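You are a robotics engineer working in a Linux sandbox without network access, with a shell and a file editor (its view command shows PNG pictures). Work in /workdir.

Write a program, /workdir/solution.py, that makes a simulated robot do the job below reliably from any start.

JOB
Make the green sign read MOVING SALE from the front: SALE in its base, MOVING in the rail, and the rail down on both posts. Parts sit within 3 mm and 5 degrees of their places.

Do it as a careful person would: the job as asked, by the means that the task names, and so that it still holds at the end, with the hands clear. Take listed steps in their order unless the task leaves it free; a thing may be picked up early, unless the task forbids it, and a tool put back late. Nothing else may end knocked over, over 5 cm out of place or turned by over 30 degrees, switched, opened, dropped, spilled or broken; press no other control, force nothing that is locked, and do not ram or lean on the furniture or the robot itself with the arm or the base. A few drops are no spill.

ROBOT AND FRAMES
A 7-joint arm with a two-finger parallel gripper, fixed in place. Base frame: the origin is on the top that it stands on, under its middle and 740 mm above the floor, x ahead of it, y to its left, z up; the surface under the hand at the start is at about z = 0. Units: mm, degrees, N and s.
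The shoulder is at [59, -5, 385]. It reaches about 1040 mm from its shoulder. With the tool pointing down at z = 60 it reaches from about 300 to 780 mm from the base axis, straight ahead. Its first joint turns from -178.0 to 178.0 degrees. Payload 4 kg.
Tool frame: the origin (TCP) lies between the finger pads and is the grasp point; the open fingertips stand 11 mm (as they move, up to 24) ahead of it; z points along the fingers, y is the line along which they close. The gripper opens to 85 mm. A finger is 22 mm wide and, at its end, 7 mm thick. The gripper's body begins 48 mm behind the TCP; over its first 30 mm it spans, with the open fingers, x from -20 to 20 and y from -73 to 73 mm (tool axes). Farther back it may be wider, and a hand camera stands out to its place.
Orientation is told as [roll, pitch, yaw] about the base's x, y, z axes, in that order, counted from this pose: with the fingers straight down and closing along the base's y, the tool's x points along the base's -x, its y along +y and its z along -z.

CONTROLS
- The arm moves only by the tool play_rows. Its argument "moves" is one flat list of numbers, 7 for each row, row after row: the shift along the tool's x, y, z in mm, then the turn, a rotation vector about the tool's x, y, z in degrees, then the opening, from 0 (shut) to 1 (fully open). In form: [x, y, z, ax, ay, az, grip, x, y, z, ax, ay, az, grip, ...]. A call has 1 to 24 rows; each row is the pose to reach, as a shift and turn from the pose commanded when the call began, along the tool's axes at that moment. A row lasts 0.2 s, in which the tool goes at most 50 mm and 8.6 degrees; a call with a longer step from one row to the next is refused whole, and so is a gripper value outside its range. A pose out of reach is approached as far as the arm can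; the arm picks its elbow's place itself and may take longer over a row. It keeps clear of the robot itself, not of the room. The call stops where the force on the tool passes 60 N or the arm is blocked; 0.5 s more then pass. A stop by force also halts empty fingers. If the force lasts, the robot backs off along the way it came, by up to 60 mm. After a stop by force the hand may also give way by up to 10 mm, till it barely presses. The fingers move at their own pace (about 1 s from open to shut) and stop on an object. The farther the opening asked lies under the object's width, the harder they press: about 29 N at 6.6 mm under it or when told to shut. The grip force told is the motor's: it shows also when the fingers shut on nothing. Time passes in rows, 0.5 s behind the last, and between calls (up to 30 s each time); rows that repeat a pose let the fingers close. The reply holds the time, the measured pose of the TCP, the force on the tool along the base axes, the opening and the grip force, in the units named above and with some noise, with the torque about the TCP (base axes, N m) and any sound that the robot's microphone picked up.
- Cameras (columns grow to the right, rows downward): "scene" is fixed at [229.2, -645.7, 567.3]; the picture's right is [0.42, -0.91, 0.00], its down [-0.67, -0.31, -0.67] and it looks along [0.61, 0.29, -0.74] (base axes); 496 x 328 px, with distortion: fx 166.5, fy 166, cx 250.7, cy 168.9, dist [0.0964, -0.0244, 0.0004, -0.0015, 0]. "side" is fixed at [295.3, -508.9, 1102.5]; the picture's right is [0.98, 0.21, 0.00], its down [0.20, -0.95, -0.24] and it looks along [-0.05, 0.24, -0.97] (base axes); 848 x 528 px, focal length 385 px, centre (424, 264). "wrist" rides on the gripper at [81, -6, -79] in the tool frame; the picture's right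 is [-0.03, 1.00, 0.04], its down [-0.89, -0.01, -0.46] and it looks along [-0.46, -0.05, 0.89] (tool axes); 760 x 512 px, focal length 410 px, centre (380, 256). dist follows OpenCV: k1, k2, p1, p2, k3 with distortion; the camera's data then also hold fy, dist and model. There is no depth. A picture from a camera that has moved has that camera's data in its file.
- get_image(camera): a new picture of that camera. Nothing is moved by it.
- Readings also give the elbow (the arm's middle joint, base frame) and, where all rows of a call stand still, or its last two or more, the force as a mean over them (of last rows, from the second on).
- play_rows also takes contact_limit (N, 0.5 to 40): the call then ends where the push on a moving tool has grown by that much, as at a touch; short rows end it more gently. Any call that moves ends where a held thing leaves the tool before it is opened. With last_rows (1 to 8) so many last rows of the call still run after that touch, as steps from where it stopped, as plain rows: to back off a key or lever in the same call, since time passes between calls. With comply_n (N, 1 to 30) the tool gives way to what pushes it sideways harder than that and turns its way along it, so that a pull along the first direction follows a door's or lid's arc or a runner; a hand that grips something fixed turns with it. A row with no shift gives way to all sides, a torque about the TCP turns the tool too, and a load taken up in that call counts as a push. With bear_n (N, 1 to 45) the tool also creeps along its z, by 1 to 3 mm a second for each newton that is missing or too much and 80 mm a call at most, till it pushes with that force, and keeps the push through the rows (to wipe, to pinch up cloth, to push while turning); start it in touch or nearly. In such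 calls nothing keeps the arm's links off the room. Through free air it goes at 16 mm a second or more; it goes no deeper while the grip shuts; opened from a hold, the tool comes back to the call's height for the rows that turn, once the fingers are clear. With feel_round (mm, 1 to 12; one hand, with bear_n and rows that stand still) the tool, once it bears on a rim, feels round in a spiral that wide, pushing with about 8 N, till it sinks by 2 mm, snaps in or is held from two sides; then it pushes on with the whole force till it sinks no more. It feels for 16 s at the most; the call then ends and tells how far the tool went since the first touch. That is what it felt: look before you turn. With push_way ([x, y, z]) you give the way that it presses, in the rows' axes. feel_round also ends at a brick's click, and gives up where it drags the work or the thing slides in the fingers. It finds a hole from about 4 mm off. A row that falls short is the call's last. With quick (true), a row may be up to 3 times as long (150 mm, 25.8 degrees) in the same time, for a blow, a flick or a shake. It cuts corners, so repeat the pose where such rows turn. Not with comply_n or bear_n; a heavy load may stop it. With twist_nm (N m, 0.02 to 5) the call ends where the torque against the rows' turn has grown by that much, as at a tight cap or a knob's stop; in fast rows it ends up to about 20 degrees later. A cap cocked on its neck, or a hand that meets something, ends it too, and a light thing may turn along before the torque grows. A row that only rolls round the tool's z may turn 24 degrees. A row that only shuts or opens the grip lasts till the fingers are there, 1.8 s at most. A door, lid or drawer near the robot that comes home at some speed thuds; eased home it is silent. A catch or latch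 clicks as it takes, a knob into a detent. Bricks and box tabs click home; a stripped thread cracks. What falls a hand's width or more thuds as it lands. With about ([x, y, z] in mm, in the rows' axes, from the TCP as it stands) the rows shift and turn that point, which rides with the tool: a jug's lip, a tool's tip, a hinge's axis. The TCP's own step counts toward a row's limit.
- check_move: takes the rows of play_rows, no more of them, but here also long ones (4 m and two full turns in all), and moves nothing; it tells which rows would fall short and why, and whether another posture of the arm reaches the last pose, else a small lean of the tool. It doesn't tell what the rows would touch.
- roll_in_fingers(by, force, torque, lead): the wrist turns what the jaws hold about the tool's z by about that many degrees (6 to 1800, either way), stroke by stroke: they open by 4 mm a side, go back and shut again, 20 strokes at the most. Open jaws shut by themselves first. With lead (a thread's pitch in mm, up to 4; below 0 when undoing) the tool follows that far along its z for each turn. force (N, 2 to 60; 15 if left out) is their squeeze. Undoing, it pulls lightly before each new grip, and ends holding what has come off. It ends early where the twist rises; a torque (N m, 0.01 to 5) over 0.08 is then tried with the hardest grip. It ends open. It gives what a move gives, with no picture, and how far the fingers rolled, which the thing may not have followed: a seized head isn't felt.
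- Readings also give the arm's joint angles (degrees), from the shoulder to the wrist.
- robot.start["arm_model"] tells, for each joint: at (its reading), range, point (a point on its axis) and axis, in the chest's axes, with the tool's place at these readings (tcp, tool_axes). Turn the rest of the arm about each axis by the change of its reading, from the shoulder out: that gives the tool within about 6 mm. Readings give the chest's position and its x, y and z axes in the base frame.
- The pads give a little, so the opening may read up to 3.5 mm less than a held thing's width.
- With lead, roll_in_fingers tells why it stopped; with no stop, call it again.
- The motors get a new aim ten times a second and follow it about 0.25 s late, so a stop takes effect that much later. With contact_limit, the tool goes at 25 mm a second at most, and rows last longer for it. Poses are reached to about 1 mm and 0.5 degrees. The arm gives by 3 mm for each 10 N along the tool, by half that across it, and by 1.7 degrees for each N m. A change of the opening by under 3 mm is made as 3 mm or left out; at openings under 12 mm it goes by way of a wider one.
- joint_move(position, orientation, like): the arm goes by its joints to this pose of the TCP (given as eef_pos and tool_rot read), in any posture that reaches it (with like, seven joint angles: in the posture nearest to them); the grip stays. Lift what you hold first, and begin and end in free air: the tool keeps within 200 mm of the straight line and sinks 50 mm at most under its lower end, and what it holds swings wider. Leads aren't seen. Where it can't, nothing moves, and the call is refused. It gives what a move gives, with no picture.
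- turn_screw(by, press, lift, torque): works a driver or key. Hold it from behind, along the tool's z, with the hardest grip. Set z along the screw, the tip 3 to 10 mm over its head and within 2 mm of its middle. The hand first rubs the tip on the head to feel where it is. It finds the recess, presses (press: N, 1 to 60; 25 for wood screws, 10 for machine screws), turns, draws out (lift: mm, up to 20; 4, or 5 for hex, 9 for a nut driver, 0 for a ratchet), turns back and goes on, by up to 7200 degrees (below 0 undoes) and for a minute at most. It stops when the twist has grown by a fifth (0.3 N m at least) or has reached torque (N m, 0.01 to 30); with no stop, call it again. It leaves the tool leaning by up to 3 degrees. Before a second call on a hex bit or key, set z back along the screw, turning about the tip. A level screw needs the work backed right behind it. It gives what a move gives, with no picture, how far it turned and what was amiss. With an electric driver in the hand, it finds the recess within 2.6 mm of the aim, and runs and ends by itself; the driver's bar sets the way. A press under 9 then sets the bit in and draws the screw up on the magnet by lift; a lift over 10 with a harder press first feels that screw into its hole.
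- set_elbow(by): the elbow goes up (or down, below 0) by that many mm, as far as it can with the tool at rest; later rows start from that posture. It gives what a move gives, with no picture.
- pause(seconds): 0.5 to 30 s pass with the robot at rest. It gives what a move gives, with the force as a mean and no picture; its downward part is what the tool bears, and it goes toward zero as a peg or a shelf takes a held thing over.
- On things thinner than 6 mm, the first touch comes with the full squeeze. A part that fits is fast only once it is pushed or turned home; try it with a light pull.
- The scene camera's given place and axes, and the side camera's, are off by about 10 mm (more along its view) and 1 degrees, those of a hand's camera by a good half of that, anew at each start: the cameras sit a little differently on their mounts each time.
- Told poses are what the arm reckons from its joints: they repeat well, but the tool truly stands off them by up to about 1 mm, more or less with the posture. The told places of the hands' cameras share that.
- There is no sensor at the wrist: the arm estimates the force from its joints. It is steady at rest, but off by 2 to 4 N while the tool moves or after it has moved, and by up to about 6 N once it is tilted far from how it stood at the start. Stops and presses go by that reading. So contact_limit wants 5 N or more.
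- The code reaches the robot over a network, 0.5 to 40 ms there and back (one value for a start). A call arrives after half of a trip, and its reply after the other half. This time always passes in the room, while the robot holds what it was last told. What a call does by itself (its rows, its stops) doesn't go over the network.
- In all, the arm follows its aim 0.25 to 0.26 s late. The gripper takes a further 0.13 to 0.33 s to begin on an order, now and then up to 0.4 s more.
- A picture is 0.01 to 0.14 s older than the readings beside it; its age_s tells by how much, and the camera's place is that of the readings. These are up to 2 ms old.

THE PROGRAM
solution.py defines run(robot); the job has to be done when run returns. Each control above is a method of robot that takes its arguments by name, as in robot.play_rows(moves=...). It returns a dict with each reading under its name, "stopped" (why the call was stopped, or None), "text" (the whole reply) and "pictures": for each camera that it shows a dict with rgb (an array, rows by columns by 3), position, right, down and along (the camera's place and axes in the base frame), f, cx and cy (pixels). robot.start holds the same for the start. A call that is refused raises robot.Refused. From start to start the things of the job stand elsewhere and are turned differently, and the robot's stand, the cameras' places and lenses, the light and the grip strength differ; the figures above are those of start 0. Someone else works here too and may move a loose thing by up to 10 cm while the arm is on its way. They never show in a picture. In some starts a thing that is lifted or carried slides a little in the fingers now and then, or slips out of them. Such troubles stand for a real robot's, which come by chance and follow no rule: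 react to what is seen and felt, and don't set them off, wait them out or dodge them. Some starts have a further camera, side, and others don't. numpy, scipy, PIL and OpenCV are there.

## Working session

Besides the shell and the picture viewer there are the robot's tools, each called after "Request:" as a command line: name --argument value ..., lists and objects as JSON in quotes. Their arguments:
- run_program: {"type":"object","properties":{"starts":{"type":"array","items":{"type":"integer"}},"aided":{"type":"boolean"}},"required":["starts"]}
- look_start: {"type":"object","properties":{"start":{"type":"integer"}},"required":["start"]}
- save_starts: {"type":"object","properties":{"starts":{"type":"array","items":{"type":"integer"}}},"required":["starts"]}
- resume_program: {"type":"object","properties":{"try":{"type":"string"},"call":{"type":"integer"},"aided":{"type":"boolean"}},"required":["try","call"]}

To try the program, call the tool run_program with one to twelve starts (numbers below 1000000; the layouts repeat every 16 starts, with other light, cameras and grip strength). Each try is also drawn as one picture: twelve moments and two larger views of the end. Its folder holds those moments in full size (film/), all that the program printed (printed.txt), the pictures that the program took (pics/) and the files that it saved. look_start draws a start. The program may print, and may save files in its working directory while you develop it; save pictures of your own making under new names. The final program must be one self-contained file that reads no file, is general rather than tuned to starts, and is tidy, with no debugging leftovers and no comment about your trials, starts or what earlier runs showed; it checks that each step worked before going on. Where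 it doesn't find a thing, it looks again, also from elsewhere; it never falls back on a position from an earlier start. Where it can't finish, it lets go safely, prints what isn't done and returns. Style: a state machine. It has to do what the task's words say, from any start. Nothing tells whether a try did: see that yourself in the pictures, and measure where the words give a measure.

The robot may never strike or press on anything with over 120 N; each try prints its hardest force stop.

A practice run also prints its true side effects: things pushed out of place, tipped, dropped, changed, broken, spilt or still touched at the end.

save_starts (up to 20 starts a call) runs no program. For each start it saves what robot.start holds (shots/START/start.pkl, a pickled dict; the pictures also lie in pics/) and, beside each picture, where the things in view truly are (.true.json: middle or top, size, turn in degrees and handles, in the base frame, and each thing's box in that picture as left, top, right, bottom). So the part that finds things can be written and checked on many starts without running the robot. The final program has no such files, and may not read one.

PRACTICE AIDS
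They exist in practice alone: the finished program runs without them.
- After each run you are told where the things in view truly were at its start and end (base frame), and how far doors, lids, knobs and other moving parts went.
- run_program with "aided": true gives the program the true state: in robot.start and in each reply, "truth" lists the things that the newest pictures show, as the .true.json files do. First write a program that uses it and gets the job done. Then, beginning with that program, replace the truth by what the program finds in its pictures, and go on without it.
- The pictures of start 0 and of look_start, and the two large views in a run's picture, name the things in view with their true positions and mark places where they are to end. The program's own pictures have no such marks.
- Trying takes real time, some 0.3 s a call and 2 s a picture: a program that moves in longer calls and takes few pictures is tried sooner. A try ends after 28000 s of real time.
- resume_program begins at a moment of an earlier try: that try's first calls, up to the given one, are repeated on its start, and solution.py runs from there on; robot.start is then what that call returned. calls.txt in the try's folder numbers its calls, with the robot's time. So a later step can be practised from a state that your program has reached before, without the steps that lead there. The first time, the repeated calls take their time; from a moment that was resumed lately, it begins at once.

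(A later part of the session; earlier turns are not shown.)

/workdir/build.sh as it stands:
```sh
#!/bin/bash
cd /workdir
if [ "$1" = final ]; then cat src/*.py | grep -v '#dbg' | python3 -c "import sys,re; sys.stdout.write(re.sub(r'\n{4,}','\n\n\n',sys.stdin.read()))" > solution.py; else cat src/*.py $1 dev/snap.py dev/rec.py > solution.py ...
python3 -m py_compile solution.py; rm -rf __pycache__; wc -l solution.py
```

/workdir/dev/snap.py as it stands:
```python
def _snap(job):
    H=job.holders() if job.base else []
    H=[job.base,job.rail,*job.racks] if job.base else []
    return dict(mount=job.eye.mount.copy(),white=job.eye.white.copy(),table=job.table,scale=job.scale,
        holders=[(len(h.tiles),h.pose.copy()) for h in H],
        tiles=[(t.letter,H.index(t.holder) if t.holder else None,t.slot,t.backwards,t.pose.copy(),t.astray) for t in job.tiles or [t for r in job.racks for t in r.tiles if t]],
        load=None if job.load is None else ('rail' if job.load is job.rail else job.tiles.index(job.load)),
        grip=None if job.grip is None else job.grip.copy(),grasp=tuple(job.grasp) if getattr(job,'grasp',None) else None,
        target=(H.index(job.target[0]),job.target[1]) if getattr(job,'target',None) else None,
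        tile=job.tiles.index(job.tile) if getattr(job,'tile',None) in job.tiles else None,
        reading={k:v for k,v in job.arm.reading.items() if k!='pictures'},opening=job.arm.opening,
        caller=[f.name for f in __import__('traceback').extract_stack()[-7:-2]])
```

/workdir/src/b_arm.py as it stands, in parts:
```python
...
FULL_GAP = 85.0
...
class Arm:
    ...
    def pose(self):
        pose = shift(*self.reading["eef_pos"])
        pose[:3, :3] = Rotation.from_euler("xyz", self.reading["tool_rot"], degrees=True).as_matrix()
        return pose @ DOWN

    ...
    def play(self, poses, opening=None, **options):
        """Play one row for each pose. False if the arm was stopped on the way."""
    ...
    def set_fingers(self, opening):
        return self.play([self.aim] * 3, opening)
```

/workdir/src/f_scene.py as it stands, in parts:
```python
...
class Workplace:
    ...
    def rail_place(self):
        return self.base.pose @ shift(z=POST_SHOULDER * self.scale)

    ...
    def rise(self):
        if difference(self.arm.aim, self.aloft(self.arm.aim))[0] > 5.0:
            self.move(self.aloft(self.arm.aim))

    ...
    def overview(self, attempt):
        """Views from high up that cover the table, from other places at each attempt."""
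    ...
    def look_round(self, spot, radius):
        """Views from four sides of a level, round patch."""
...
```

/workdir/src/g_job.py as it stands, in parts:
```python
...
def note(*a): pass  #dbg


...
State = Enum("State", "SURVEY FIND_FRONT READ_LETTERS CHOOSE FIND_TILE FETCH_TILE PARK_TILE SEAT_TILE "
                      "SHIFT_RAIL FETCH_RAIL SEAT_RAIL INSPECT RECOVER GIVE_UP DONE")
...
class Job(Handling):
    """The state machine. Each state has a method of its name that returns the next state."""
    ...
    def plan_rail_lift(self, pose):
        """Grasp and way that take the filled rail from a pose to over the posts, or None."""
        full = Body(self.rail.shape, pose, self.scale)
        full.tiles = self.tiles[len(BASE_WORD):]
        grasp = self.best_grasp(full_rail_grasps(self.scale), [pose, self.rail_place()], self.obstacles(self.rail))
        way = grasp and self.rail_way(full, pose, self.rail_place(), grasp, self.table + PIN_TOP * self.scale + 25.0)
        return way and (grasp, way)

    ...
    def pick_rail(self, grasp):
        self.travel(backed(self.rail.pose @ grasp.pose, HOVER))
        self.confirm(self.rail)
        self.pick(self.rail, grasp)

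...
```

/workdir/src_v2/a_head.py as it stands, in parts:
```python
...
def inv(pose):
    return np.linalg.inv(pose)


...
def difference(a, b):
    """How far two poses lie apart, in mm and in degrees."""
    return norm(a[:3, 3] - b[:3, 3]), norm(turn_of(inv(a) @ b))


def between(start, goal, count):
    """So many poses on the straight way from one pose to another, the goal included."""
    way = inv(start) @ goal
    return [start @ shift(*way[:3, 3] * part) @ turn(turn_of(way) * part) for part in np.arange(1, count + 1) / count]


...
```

View /workdir/m.png

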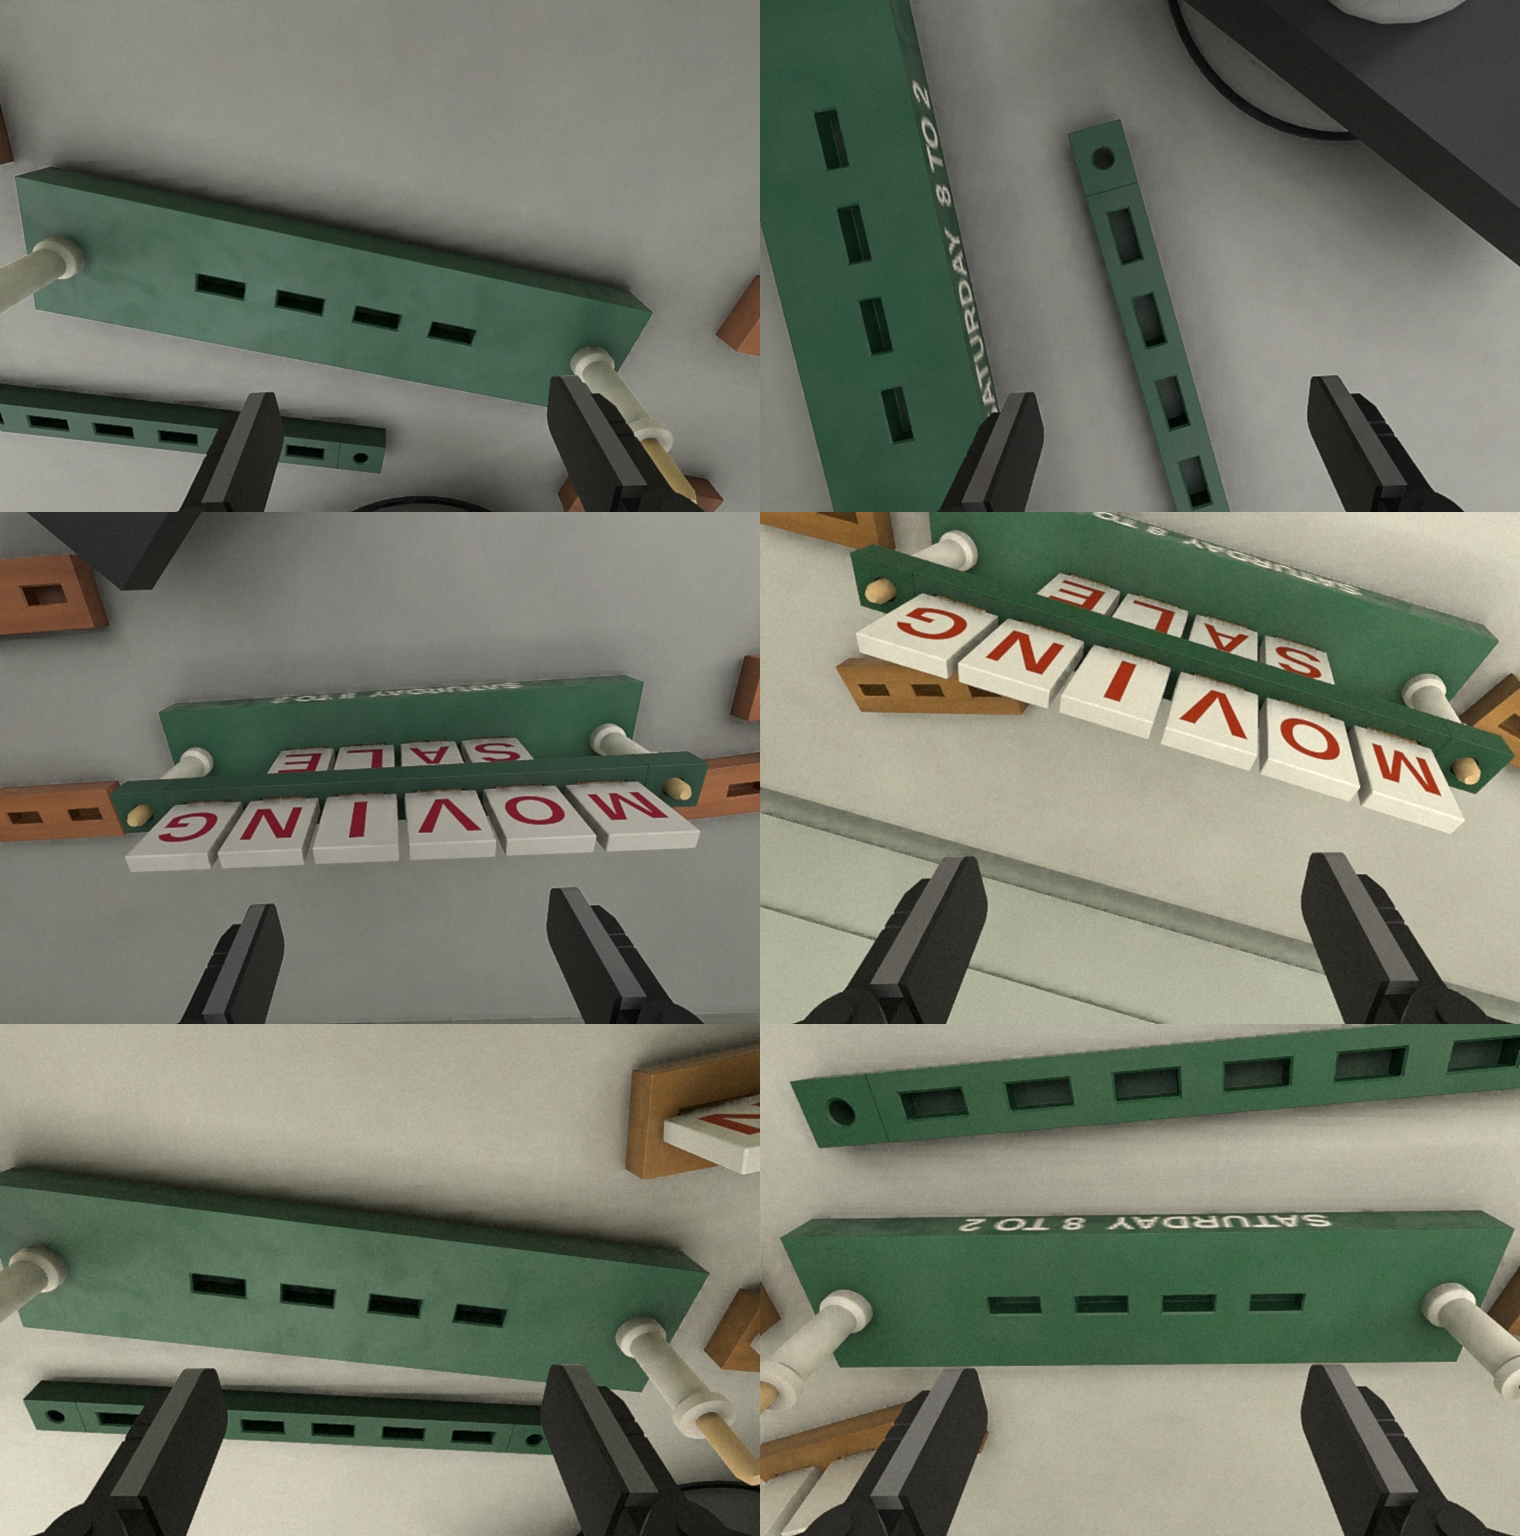

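Request:
run_program --starts '[42,43,44,45,46,47,48,49,50,51]' --aided true

```text
start 42: the program ran to its end; ended at 1026 s after 536 calls; force stops 0; side effects: none; picture: runs/019_start42/film.png
truly, at the start (base frame, mm): sign rail middle [337.0, -131.0, 4.0], turned -31.0 degrees; letter tile middle [819.0, -109.0, 38.0], turned 131.0 degrees; letter tile middle [291.0, 382.0, 38.0], turned 135.0 degrees; letter tile middle [166.0, 214.0, 38.0], turned 143.0 degrees; letter tile middle [634.0, -301.0, 38.0], turned 122.0 degrees; letter tile middle [336.0, 338.0, 38.0], turned 135.0 degrees; letter tile middle [216.0, 176.0, 38.0], turned 147.0 degrees; letter tile middle [600.0, -248.0, 38.0], turned 122.0 degrees; letter tile middle [860.0, -156.0, 38.0], turned -52.0 degrees; letter tile middle [777.0, -62.0, 38.0], turned 133.0 degrees; letter tile middle [247.0, 426.0, 38.0], turned -44.0 degrees; sign base middle [474.0, 30.0, 59.0], turned -38.0 degrees; tile rack middle [291.0, 382.0, 4.0], turned -45.0 degrees; tile rack middle [191.0, 195.0, 4.0], turned -37.0 degrees
truly, at the end (base frame, mm): sign rail middle [473.0, 31.0, 103.0], turned -38.0 degrees; letter tile middle [411.0, 79.0, 45.0], turned -37.0 degrees; letter tile middle [453.0, 47.0, 45.0], turned -38.0 degrees; letter tile middle [495.0, 14.0, 45.0], turned -37.0 degrees; letter tile middle [538.0, -18.0, 45.0], turned -37.0 degrees; letter tile middle [368.0, 112.0, 137.0], turned -37.0 degrees; letter tile middle [410.0, 79.0, 137.0], turned -38.0 degrees; letter tile middle [452.0, 47.0, 137.0], turned -38.0 degrees; letter tile middle [494.0, 14.0, 137.0], turned -38.0 degrees; letter tile middle [537.0, -19.0, 137.0], turned -37.0 degrees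; letter tile middle [578.0, -51.0, 137.0], turned -37.0 degrees; sign base middle [474.0, 30.0, 59.0], turned -38.0 degrees; tile rack middle [191.0, 195.0, 4.0], turned -37.0 degrees; tile rack middle [617.0, -275.0, 4.0], turned -58.0 degrees
PARK_TILE: the arm did not arrive (the held thing left the tool; the commanded pose is now the measured one)
FETCH_TILE: the arm did not arrive (stopped in row 3: the held thing left the tool; the commanded pose is now the measured one)
The sign reads MOVING SALE.
real 1165 s cpu 115 s

start 43: the program ran to its end; ended at 557 s after 332 calls; force stops 0; side effects: none; picture: runs/019_start43/film.png
truly, at the start (base frame, mm): sign rail middle [89.0, 339.0, 9.0], turned -91.0 degrees; letter tile middle [434.0, -66.0, 45.0], turned 75.0 degrees; letter tile middle [475.0, 604.0, 45.0], turned 77.0 degrees; letter tile middle [264.0, 709.0, 45.0], turned 120.0 degrees; letter tile middle [322.0, -53.0, 45.0], turned 83.0 degrees; letter tile middle [460.0, 540.0, 45.0], turned 77.0 degrees; letter tile middle [292.0, 650.0, 45.0], turned 116.0 degrees; letter tile middle [331.0, 13.0, 45.0], turned -101.0 degrees; letter tile middle [417.0, -129.0, 45.0], turned 75.0 degrees; letter tile middle [452.0, -3.0, 45.0], turned 75.0 degrees; letter tile middle [490.0, 668.0, 45.0], turned 77.0 degrees; sign base middle [313.0, 302.0, 68.0], turned -91.0 degrees; tile rack middle [475.0, 604.0, 9.0], turned -103.0 degrees
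truly, at the end (base frame, mm): sign rail middle [312.0, 302.0, 113.0], turned -91.0 degrees; letter tile middle [314.0, 386.0, 53.0], turned -91.0 degrees; letter tile middle [313.0, 331.0, 53.0], turned -91.0 degrees; letter tile middle [312.0, 274.0, 53.0], turned -91.0 degrees; letter tile middle [311.0, 219.0, 53.0], turned -90.0 degrees; letter tile middle [314.0, 442.0, 149.0], turned -91.0 degrees; letter tile middle [314.0, 386.0, 149.0], turned -91.0 degrees; letter tile middle [312.0, 330.0, 149.0], turned -91.0 degrees; letter tile middle [311.0, 274.0, 149.0], turned -91.0 degrees; letter tile middle [311.0, 219.0, 149.0], turned -91.0 degrees; letter tile middle [310.0, 163.0, 149.0], turned -91.0 degrees; sign base middle [313.0, 302.0, 68.0], turned -91.0 degrees; tile rack middle [327.0, -20.0, 9.0], turned -97.0 degrees
The sign reads MOVING SALE.
real 719 s cpu 19 s

start 44: the program ran to its end; ended at 512 s after 304 calls; force stops 0; side effects: none; picture: runs/019_start44/film.png
truly, at the start (base frame, mm): sign rail middle [376.0, -98.0, 3.0], turned -48.0 degrees; letter tile middle [807.0, -212.0, 37.0], turned 130.0 degrees; letter tile middle [339.0, 303.0, 37.0], turned 131.0 degrees; letter tile middle [196.0, 258.0, 37.0], turned 146.0 degrees; letter tile middle [695.0, -303.0, 37.0], turned 160.0 degrees; letter tile middle [380.0, 256.0, 37.0], turned 131.0 degrees; letter tile middle [247.0, 224.0, 37.0], turned 146.0 degrees; letter tile middle [637.0, -282.0, 37.0], turned 160.0 degrees; letter tile middle [847.0, -259.0, 37.0], turned 130.0 degrees; letter tile middle [767.0, -165.0, 37.0], turned 130.0 degrees; letter tile middle [299.0, 349.0, 37.0], turned 131.0 degrees; sign base middle [485.0,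 9.0, 58.0], turned -42.0 degrees; tile rack middle [666.0, -292.0, 3.0], turned -20.0 degrees
truly, at the end (base frame, mm): sign rail middle [486.0, 9.0, 100.0], turned -41.0 degrees; letter tile middle [427.0, 61.0, 44.0], turned -42.0 degrees; letter tile middle [466.0, 26.0, 44.0], turned -42.0 degrees; letter tile middle [506.0, -8.0, 44.0], turned -42.0 degrees; letter tile middle [545.0, -43.0, 44.0], turned -42.0 degrees; letter tile middle [388.0, 96.0, 134.0], turned -42.0 degrees; letter tile middle [427.0, 61.0, 134.0], turned -42.0 degrees; letter tile middle [466.0, 26.0, 134.0], turned -42.0 degrees; letter tile middle [506.0, -9.0, 134.0], turned -42.0 degrees; letter tile middle [545.0, -44.0, 134.0], turned -42.0 degrees; letter tile middle [584.0, -78.0, 134.0], turned -41.0 degrees; sign base middle [486.0, 9.0, 58.0], turned -42.0 degrees; tile rack middle [339.0, 303.0, 3.0], turned -49.0 degrees
The sign reads MOVING SALE.
real 673 s cpu 18 s

start 45: the program ran to its end; ended at 674 s after 382 calls; force stops 0; side effects: none; picture: runs/019_start45/film.png
truly, at the start (base frame, mm): sign rail middle [184.0, 200.0, 7.0], turned -92.0 degrees; letter tile middle [393.0, -108.0, 43.0], turned 84.0 degrees; letter tile middle [464.0, 572.0, 43.0], turned 102.0 degrees; letter tile middle [217.0, 638.0, 43.0], turned 72.0 degrees; letter tile middle [262.0, -123.0, 43.0], turned 68.0 degrees; letter tile middle [478.0, 508.0, 43.0], turned 102.0 degrees; letter tile middle [197.0, 576.0, 43.0], turned 72.0 degrees; letter tile middle [289.0, -64.0, 43.0], turned 65.0 degrees; letter tile middle [386.0, -173.0, 43.0], turned 84.0 degrees; letter tile middle [401.0, -43.0, 43.0], turned 84.0 degrees; letter tile middle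 [450.0, 636.0, 43.0], turned -81.0 degrees; sign base middle [317.0, 254.0, 65.0], turned -93.0 degrees; tile rack middle [464.0, 572.0, 7.0], turned -78.0 degrees
truly, at the end (base frame, mm): sign rail middle [317.0, 254.0, 110.0], turned -93.0 degrees; letter tile middle [321.0, 337.0, 50.0], turned -93.0 degrees; letter tile middle [318.0, 281.0, 50.0], turned -93.0 degrees; letter tile middle [315.0, 226.0, 50.0], turned -93.0 degrees; letter tile middle [312.0, 171.0, 50.0], turned -93.0 degrees; letter tile middle [324.0, 392.0, 146.0], turned -93.0 degrees; letter tile middle [321.0, 336.0, 146.0], turned -93.0 degrees; letter tile middle [318.0, 281.0, 146.0], turned -93.0 degrees; letter tile middle [315.0, 226.0, 146.0], turned -93.0 degrees; letter tile middle [312.0, 171.0, 146.0], turned -93.0 degrees; letter tile middle [309.0, 116.0, 146.0], turned -93.0 degrees; sign base middle [317.0, 254.0, 65.0], turned -93.0 degrees
The sign reads MOVING SALE.
real 809 s cpu 53 s

start 46: the program ran to its end; ended at 819 s after 452 calls; force stops 0; side effects: none; picture: runs/019_start46/film.png
truly, at the start (base frame, mm): sign rail middle [211.0, 211.0, 2.0], turned -96.0 degrees; letter tile middle [389.0, -296.0, 35.0], turned 76.0 degrees; letter tile middle [402.0, 471.0, 35.0], turned 109.0 degrees; letter tile middle [310.0, 447.0, 35.0], turned -104.0 degrees; letter tile middle [201.0, -241.0, 35.0], turned -129.0 degrees; letter tile middle [424.0, 414.0, 35.0], turned 111.0 degrees; letter tile middle [292.0, 389.0, 35.0], turned 73.0 degrees; letter tile middle [240.0, -194.0, 35.0], turned 49.0 degrees; letter tile middle [374.0, -355.0, 35.0], turned 76.0 degrees; letter tile middle [404.0, -236.0, 35.0], turned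 76.0 degrees; letter tile middle [380.0, 528.0, 35.0], turned 111.0 degrees; sign base middle [323.0, 114.0, 56.0], turned -102.0 degrees
truly, at the end (base frame, mm): sign rail middle [323.0, 114.0, 98.0], turned -102.0 degrees; letter tile middle [339.0, 190.0, 43.0], turned -102.0 degrees; letter tile middle [328.0, 139.0, 43.0], turned -102.0 degrees; letter tile middle [318.0, 89.0, 43.0], turned -102.0 degrees; letter tile middle [308.0, 38.0, 43.0], turned -102.0 degrees; letter tile middle [349.0, 241.0, 131.0], turned -102.0 degrees; letter tile middle [339.0, 190.0, 131.0], turned -102.0 degrees; letter tile middle [328.0, 139.0, 131.0], turned -102.0 degrees; letter tile middle [318.0, 88.0, 131.0], turned -102.0 degrees; letter tile middle [307.0, 38.0, 131.0], turned -102.0 degrees; letter tile middle [296.0, -13.0, 131.0], turned -102.0 degrees; sign base middle [323.0, 114.0, 56.0], turned -102.0 degrees; tile rack middle [301.0, 418.0, 2.0], turned -107.0 degrees
SEAT_TILE: the arm did not arrive (stopped in row 3: the held thing left the tool; the commanded pose is now the measured one)
The sign reads MOVING SALE.
real 988 s cpu 72 s

start 47: the program ran to its end; ended at 904 s after 503 calls; force stops 0; side effects: none; picture: runs/019_start47/film.png
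truly, at the start (base frame, mm): sign rail middle [204.0, 288.0, 8.0], turned -87.0 degrees; letter tile middle [470.0, -101.0, 42.0], turned 79.0 degrees; letter tile middle [409.0, 588.0, 42.0], turned 60.0 degrees; letter tile middle [249.0, 609.0, 42.0], turned 116.0 degrees; letter tile middle [283.0, -126.0, 42.0], turned 89.0 degrees; letter tile middle [378.0, 533.0, 42.0], turned 60.0 degrees; letter tile middle [273.0, 550.0, 42.0], turned 112.0 degrees; letter tile middle [284.0, -63.0, 42.0], turned 89.0 degrees; letter tile middle [458.0, -163.0, 42.0], turned 79.0 degrees; letter tile middle [482.0, -38.0, 42.0], turned 79.0 degrees; letter tile middle [441.0, 643.0, 42.0], turned 60.0 degrees; tile rack middle [470.0, -101.0, 8.0], turned -101.0 degrees; tile rack middle [284.0, -95.0, 8.0], turned -91.0 degrees; sign base middle [350.0, 250.0, 64.0], turned -96.0 degrees
truly, at the end (base frame, mm): sign rail middle [350.0, 249.0, 108.0], turned -96.0 degrees; letter tile middle [359.0, 330.0, 50.0], turned -96.0 degrees; letter tile middle [353.0, 276.0, 50.0], turned -96.0 degrees; letter tile middle [347.0, 222.0, 50.0], turned -97.0 degrees; letter tile middle [341.0, 170.0, 50.0], turned -96.0 degrees; letter tile middle [364.0, 383.0, 142.0], turned -96.0 degrees; letter tile middle [359.0, 329.0, 142.0], turned -96.0 degrees; letter tile middle [353.0, 276.0, 142.0], turned -96.0 degrees; letter tile middle [347.0, 222.0, 142.0], turned -96.0 degrees; letter tile middle [341.0, 169.0, 142.0], turned -96.0 degrees; letter tile middle [336.0, 116.0, 142.0], turned -96.0 degrees; sign base middle [350.0, 250.0, 64.0], turned -96.0 degrees; tile rack middle [261.0, 579.0, 8.0], turned -68.0 degrees
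FETCH_TILE: the arm did not arrive (stopped in row 3: the held thing left the tool; the commanded pose is now the measured one)
PARK_TILE: the arm did not arrive (the held thing left the tool; the commanded pose is now the measured one)
FETCH_TILE: the arm did not arrive (stopped in row 3: the held thing left the tool; the commanded pose is now the measured one)
The sign reads MOVING SALE.
real 1056 s cpu 105 s

start 48: the program ran to its end; ended at 529 s after 318 calls; force stops 0; side effects: none; picture: runs/019_start48/film.png
truly, at the start (base frame, mm): sign rail middle [200.0, -349.0, 11.0], turned -87.0 degrees; letter tile middle [472.0, -620.0, 46.0], turned -89.0 degrees; letter tile middle [442.0, 70.0, 46.0], turned 134.0 degrees; letter tile middle [308.0, 41.0, 46.0], turned 87.0 degrees; letter tile middle [298.0, -687.0, 46.0], turned 67.0 degrees; letter tile middle [487.0, 23.0, 46.0], turned 134.0 degrees; letter tile middle [304.0, -24.0, 46.0], turned 87.0 degrees; letter tile middle [323.0, -627.0, 46.0], turned -116.0 degrees; letter tile middle [476.0, -685.0, 46.0], turned 93.0 degrees; letter tile middle [469.0, -554.0, 46.0], turned 97.0 degrees; letter tile middle [397.0, 117.0, 46.0], turned 134.0 degrees; tile rack middle [310.0, -657.0, 11.0], turned -112.0 degrees; sign base middle [348.0, -312.0, 69.0], turned -92.0 degrees; tile rack middle [472.0, -620.0, 11.0], turned -87.0 degrees
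truly, at the end (base frame, mm): sign rail middle [348.0, -312.0, 114.0], turned -92.0 degrees; letter tile middle [352.0, -228.0, 54.0], turned -93.0 degrees; letter tile middle [349.0, -284.0, 54.0], turned -93.0 degrees; letter tile middle [346.0, -340.0, 54.0], turned -93.0 degrees; letter tile middle [345.0, -395.0, 54.0], turned -92.0 degrees; letter tile middle [353.0, -173.0, 150.0], turned -92.0 degrees; letter tile middle [351.0, -229.0, 150.0], turned -93.0 degrees; letter tile middle [349.0, -284.0, 150.0], turned -93.0 degrees; letter tile middle [346.0, -340.0, 150.0], turned -92.0 degrees; letter tile middle [344.0, -395.0, 150.0], turned -92.0 degrees; letter tile middle [341.0, -450.0, 150.0], turned -92.0 degrees; sign base middle [348.0, -312.0, 69.0], turned -92.0 degrees; tile rack middle [306.0, 9.0, 11.0], turned -93.0 degrees
The sign reads MOVING SALE.
real 701 s cpu 21 s

start 49: the program ran to its end; ended at 644 s after 375 calls; force stops 0; side effects: none; picture: runs/019_start49/film.png
truly, at the start (base frame, mm): sign rail middle [295.0, 36.0, 4.0], turned -148.0 degrees; letter tile middle [212.0, -403.0, 39.0], turned 53.0 degrees; letter tile middle [711.0, -13.0, 39.0], turned 38.0 degrees; letter tile middle [598.0, 249.0, 39.0], turned 64.0 degrees; letter tile middle [40.0, -240.0, 39.0], turned 42.0 degrees; letter tile middle [660.0, -53.0, 39.0], turned 38.0 degrees; letter tile middle [569.0, 190.0, 39.0], turned 64.0 degrees; letter tile middle [88.0, -196.0, 39.0], turned -137.0 degrees; letter tile middle [172.0, -455.0, 39.0], turned -128.0 degrees; letter tile middle [251.0, -351.0, 39.0], turned 52.0 degrees; letter tile middle [762.0, 28.0, 39.0], turned 38.0 degrees; sign base middle [405.0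, -84.0, 61.0], turned -141.0 degrees; tile rack middle [711.0, -13.0, 4.0], turned -142.0 degrees
truly, at the end (base frame, mm): sign rail middle [405.0, -84.0, 106.0], turned -140.0 degrees; letter tile middle [469.0, -31.0, 47.0], turned -141.0 degrees; letter tile middle [426.0, -66.0, 47.0], turned -140.0 degrees; letter tile middle [383.0, -101.0, 47.0], turned -140.0 degrees; letter tile middle [341.0, -137.0, 47.0], turned -141.0 degrees; letter tile middle [511.0, 4.0, 142.0], turned -141.0 degrees; letter tile middle [469.0, -31.0, 142.0], turned -141.0 degrees; letter tile middle [426.0, -67.0, 142.0], turned -141.0 degrees; letter tile middle [383.0, -101.0, 142.0], turned -140.0 degrees; letter tile middle [341.0, -137.0, 142.0], turned -140.0 degrees; letter tile middle [298.0, -172.0, 142.0], turned -140.0 degrees; sign base middle [405.0, -84.0, 61.0], turned -141.0 degrees; tile rack middle [584.0, 219.0, 4.0], turned -116.0 degrees; tile rack middle [711.0, -13.0, 4.0], turned -142.0 degrees
The sign reads MOVING SALE.
real 796 s cpu 34 s

start 50: the program ran to its end; ended at 542 s after 325 calls; force stops 0; side effects: none; picture: runs/019_start50/film.png
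truly, at the start (base frame, mm): sign rail middle [344.0, 116.0, 2.0], turned -141.0 degrees; letter tile middle [310.0, -322.0, 35.0], turned 41.0 degrees; letter tile middle [733.0, 105.0, 35.0], turned 38.0 degrees; letter tile middle [561.0, 374.0, 35.0], turned 26.0 degrees; letter tile middle [233.0, -241.0, 35.0], turned 41.0 degrees; letter tile middle [684.0, 67.0, 35.0], turned 38.0 degrees; letter tile middle [506.0, 347.0, 35.0], turned 26.0 degrees; letter tile middle [279.0, -200.0, 35.0], turned 41.0 degrees; letter tile middle [260.0, -358.0, 35.0], turned 38.0 degrees; letter tile middle [359.0, -285.0, 35.0], turned 36.0 degrees; letter tile middle [781.0, 143.0, 35.0], turned 38.0 degrees; sign base middle [473.0, 31.0, 56.0], turned -130.0 degrees; tile rack middle [733.0, 105.0, 2.0], turned -142.0 degrees; tile rack middle [533.0, 360.0, 2.0], turned -154.0 degrees
truly, at the end (base frame, mm): sign rail middle [473.0, 31.0, 99.0], turned -130.0 degrees; letter tile middle [524.0, 91.0, 43.0], turned -130.0 degrees; letter tile middle [490.0, 51.0, 43.0], turned -130.0 degrees; letter tile middle [456.0, 11.0, 43.0], turned -130.0 degrees; letter tile middle [422.0, -29.0, 43.0], turned -130.0 degrees; letter tile middle [557.0, 131.0, 132.0], turned -130.0 degrees; letter tile middle [523.0, 91.0, 132.0], turned -130.0 degrees; letter tile middle [489.0, 51.0, 132.0], turned -130.0 degrees; letter tile middle [456.0, 11.0, 132.0], turned -130.0 degrees; letter tile middle [422.0, -29.0, 132.0], turned -129.0 degrees; letter tile middle [389.0, -68.0, 132.0], turned -130.0 degrees; sign base middle [473.0, 31.0, 56.0], turned -130.0 degrees; tile rack middle [733.0, 105.0, 2.0], turned -142.0 degrees; tile rack middle [533.0, 360.0, 2.0],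 turned -154.0 degrees; tile rack middle [256.0, -221.0, 2.0], turned -139.0 degrees
The sign reads MOVING SALE.
real 694 s cpu 17 s

start 51: the program ran to its end; ended at 637 s after 359 calls; force stops 0; side effects: none; picture: runs/019_start51/film.png
truly, at the start (base frame, mm): sign rail middle [298.0, 8.0, 9.0], turned -141.0 degrees; letter tile middle [197.0, -362.0, 44.0], turned 9.0 degrees; letter tile middle [651.0, -10.0, 44.0], turned 43.0 degrees; letter tile middle [622.0, 198.0, 44.0], turned 38.0 degrees; letter tile middle [61.0, -248.0, 44.0], turned 1.0 degrees; letter tile middle [605.0, -52.0, 44.0], turned 43.0 degrees; letter tile middle [572.0, 159.0, 44.0], turned 41.0 degrees; letter tile middle [124.0, -247.0, 44.0], turned 1.0 degrees; letter tile middle [135.0, -372.0, 44.0], turned 9.0 degrees; letter tile middle [259.0, -352.0, 44.0], turned 5.0 degrees; letter tile middle [697.0, 33.0, 44.0], turned 43.0 degrees; tile rack middle [197.0, -362.0, 9.0], turned -171.0 degrees; tile rack middle [92.0, -248.0, 9.0], turned -179.0 degrees; sign base middle [363.0, -100.0, 65.0], turned -132.0 degrees
truly, at the end (base frame, mm): sign rail middle [363.0, -100.0, 108.0], turned -132.0 degrees; letter tile middle [417.0, -41.0, 51.0], turned -132.0 degrees; letter tile middle [380.0, -81.0, 51.0], turned -132.0 degrees; letter tile middle [346.0, -120.0, 51.0], turned -132.0 degrees; letter tile middle [309.0, -159.0, 51.0], turned -132.0 degrees; letter tile middle [453.0, -2.0, 142.0], turned -132.0 degrees; letter tile middle [418.0, -41.0, 142.0], turned -132.0 degrees; letter tile middle [382.0, -81.0, 142.0], turned -132.0 degrees; letter tile middle [345.0, -120.0, 142.0], turned -132.0 degrees; letter tile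 middle [310.0, -159.0, 142.0], turned -132.0 degrees; letter tile middle [274.0, -198.0, 142.0], turned -132.0 degrees; sign base middle [363.0, -100.0, 65.0], turned -132.0 degrees; tile rack middle [92.0, -248.0, 9.0], turned -179.0 degrees; tile rack middle [197.0, -362.0, 9.0], turned -171.0 degrees; tile rack middle [651.0, -10.0, 9.0], turned -137.0 degrees
The sign reads MOVING SALE.
real 796 s cpu 35 s
```

```bash
cd /workdir && cp -r src src_v3 && cat dev/drop.py; sed -n '/FETCH_RAIL/,$p' runs/019_start43/notes.txt; for r in runs/01[4-9]_*; do grep -H -B3 "TROUBLE.*left the tool" $r/notes.txt | grep -v ">>" | grep -v "refit\|picked" | cut -c1-110 | grep TROUBLE ; done | awk '{print $1}' | tr '\n' ' '
```

```text
import random
_seat0=Job.seat_tile
def _choose(self):
    self.dropped=getattr(self,'dropped',[])
    for holder, word in ((self.base, BASE_WORD), (self.rail, RAIL_WORD)):
        for slot, letter in enumerate(word):
            if not holder.tiles[slot] and letter not in self.dropped:
                self.tile, self.target = self.tile_of(letter), (holder, slot)
                return State.FETCH_TILE
    return State.DONE
def _fetch(self):
    tile,(holder,slot)=self.tile,self.target
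    self.dropped.append(tile.letter)
    grasp=self.best_grasp(face_grasps(self.scale),[tile.pose,holder.seat(slot)],self.obstacles())
    self.drop=grasp is None or random.random()<(0.35 if holder is self.base else 0.8)
    grasp=grasp or self.best_grasp(face_grasps(self.scale),[tile.pose],self.obstacles())
    if grasp is None: return State.CHOOSE
    self.pick(tile,tile.holder,grasp)
    self.move(shift(z=20.0)@self.arm.aim,step=7.0)
    return State.SEAT_TILE
def _seat(self):
    if not self.drop: return _seat0(self)
    arm=self.arm; holder,slot=self.target
    self.rise()
    a,b=arm.polar(arm.aim),arm.polar(self.aloft(holder.seat(slot)@inv(self.grip)))
    b[1]=max(b[1],260)
    arm.swing(arm.from_polar(a+(b-a)*random.uniform(0.0,0.9)))
    way=unit(arm.from_polar(b)[:3,3]-arm.aim[:3,3])*random.uniform(3,22); p=arm.aim
    arm.play([shift(*way*k)@p for k in (1,2,3,4,4,4)],45.0)
    spot=arm.pose[:3,3]; self.load.pose=shift(z=-900); self.load=None
    arm.set_fingers(FULL_GAP)
    note('DROP',self.tile.letter,spot)
    note('VIEWS',len(self.look_round(spot,100.0,4)))
    return State.CHOOSE
def _recover(self):
    if self.load: self.load.pose=shift(z=-900); self.load=None
    self.arm.set_fingers(40.0); self.rise(); self.arm.set_fingers(85.0)
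    return State.CHOOSE
Job.choose,Job.fetch_tile,Job.seat_tile,Job.recover=_choose,_fetch,_seat,_recover
MOST_TROUBLES=6
FEEL_STEPS=FEEL_STEPS[:3]
308 FETCH_RAIL 520.4
311   refit 420.0 0.91 0.91 [ 1.19  0.41 -0.14] [0.02 0.   0.05]
316   picked 0.49 [-0.02  0.37 -0.01] [-0.06 -0.01 -0.13] y 0.35 33.7
320   refit 430.0 0.86 0.86 [0.56 0.25 0.05] [ 0.01  0.   -0.08]
321 SEAT_RAIL 538.6
323   lower 0 0 [ 0.    0.22 -0.23] [-0.85 -3.21  3.2 ] False
326 INSPECT 549.9
330   refit 430.0 0.61 0.61 [-0.45 -0.05  0.02] [-0.   -0.    0.04]
330   read [('S', 0.97), ('A', 0.98), ('L', 0.98), ('E', 0.97)]
332   refit 420.0 0.80 0.80 [-0.34 -0.72  0.12] [0.01 0.   0.01]
332   read [('M', 0.98), ('O', 0.97), ('V', 0.97), ('I', 1.0), ('N', 0.96), ('G', 0.96)]
runs/014_start13/notes.txt:84 runs/014_start14/notes.txt:151 runs/016_start14/notes.txt:67 runs/016_start34/notes.txt:390 runs/017_start10/notes.txt:333 runs/017_start13/notes.txt:62 runs/017_start13/notes.txt:144 runs/017_start13/notes.txt:335 runs/017_start13/notes.txt:419 runs/018_start10/notes.txt:216 runs/018_start10/notes.txt:398 runs/018_start33/notes.txt:70 runs/018_start33/notes.txt:254 runs/018_start33/notes.txt:380 runs/019_start42/notes.txt:236 runs/019_start42/notes.txt:360 runs/019_start46/notes.txt:174 runs/019_start47/notes.txt:255 runs/019_start47/notes.txt:327 runs/019_start47/notes.txt:409 
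```

```bash
cd /workdir && cat > dev/raildrop.py <<'E'

import random
def _fetch_rail(self):
    grasp,(lifted,over)=self.plan_rail_lift(self.rail.pose)
    self.pick_rail(grasp)
    arm=self.arm
    way=between(arm.aim,lifted,int(difference(arm.aim,lifted)[0]/30)+1)+between(lifted,over,int(difference(over,lifted)[0]/20)+1)+[over]*3
    k=random.randrange(0,len(way)-5)
    note('DROP',k,len(way)-3)
    if k: arm.play(way[:k])
    arm.play(way[k:],48.0)
    note('DROPPED AT',(inv(self.origin)@arm.pose@self.grip)[:3,3],(inv(self.base.pose)@arm.pose@self.grip)[:3,3])
    spot=arm.pose[:3,3].copy(); spot[2]=self.table+20
    self.rail.pose,self.load=self.rail_place(),None
    arm.set_fingers(0.0); arm.set_fingers(FULL_GAP); self.rise()
    self.overview(1); self.look_round(spot,100.0)
    return State.DONE
Job.fetch_rail=_fetch_rail
E
./build.sh dev/raildrop.py
```

```text
1740 solution.py
```

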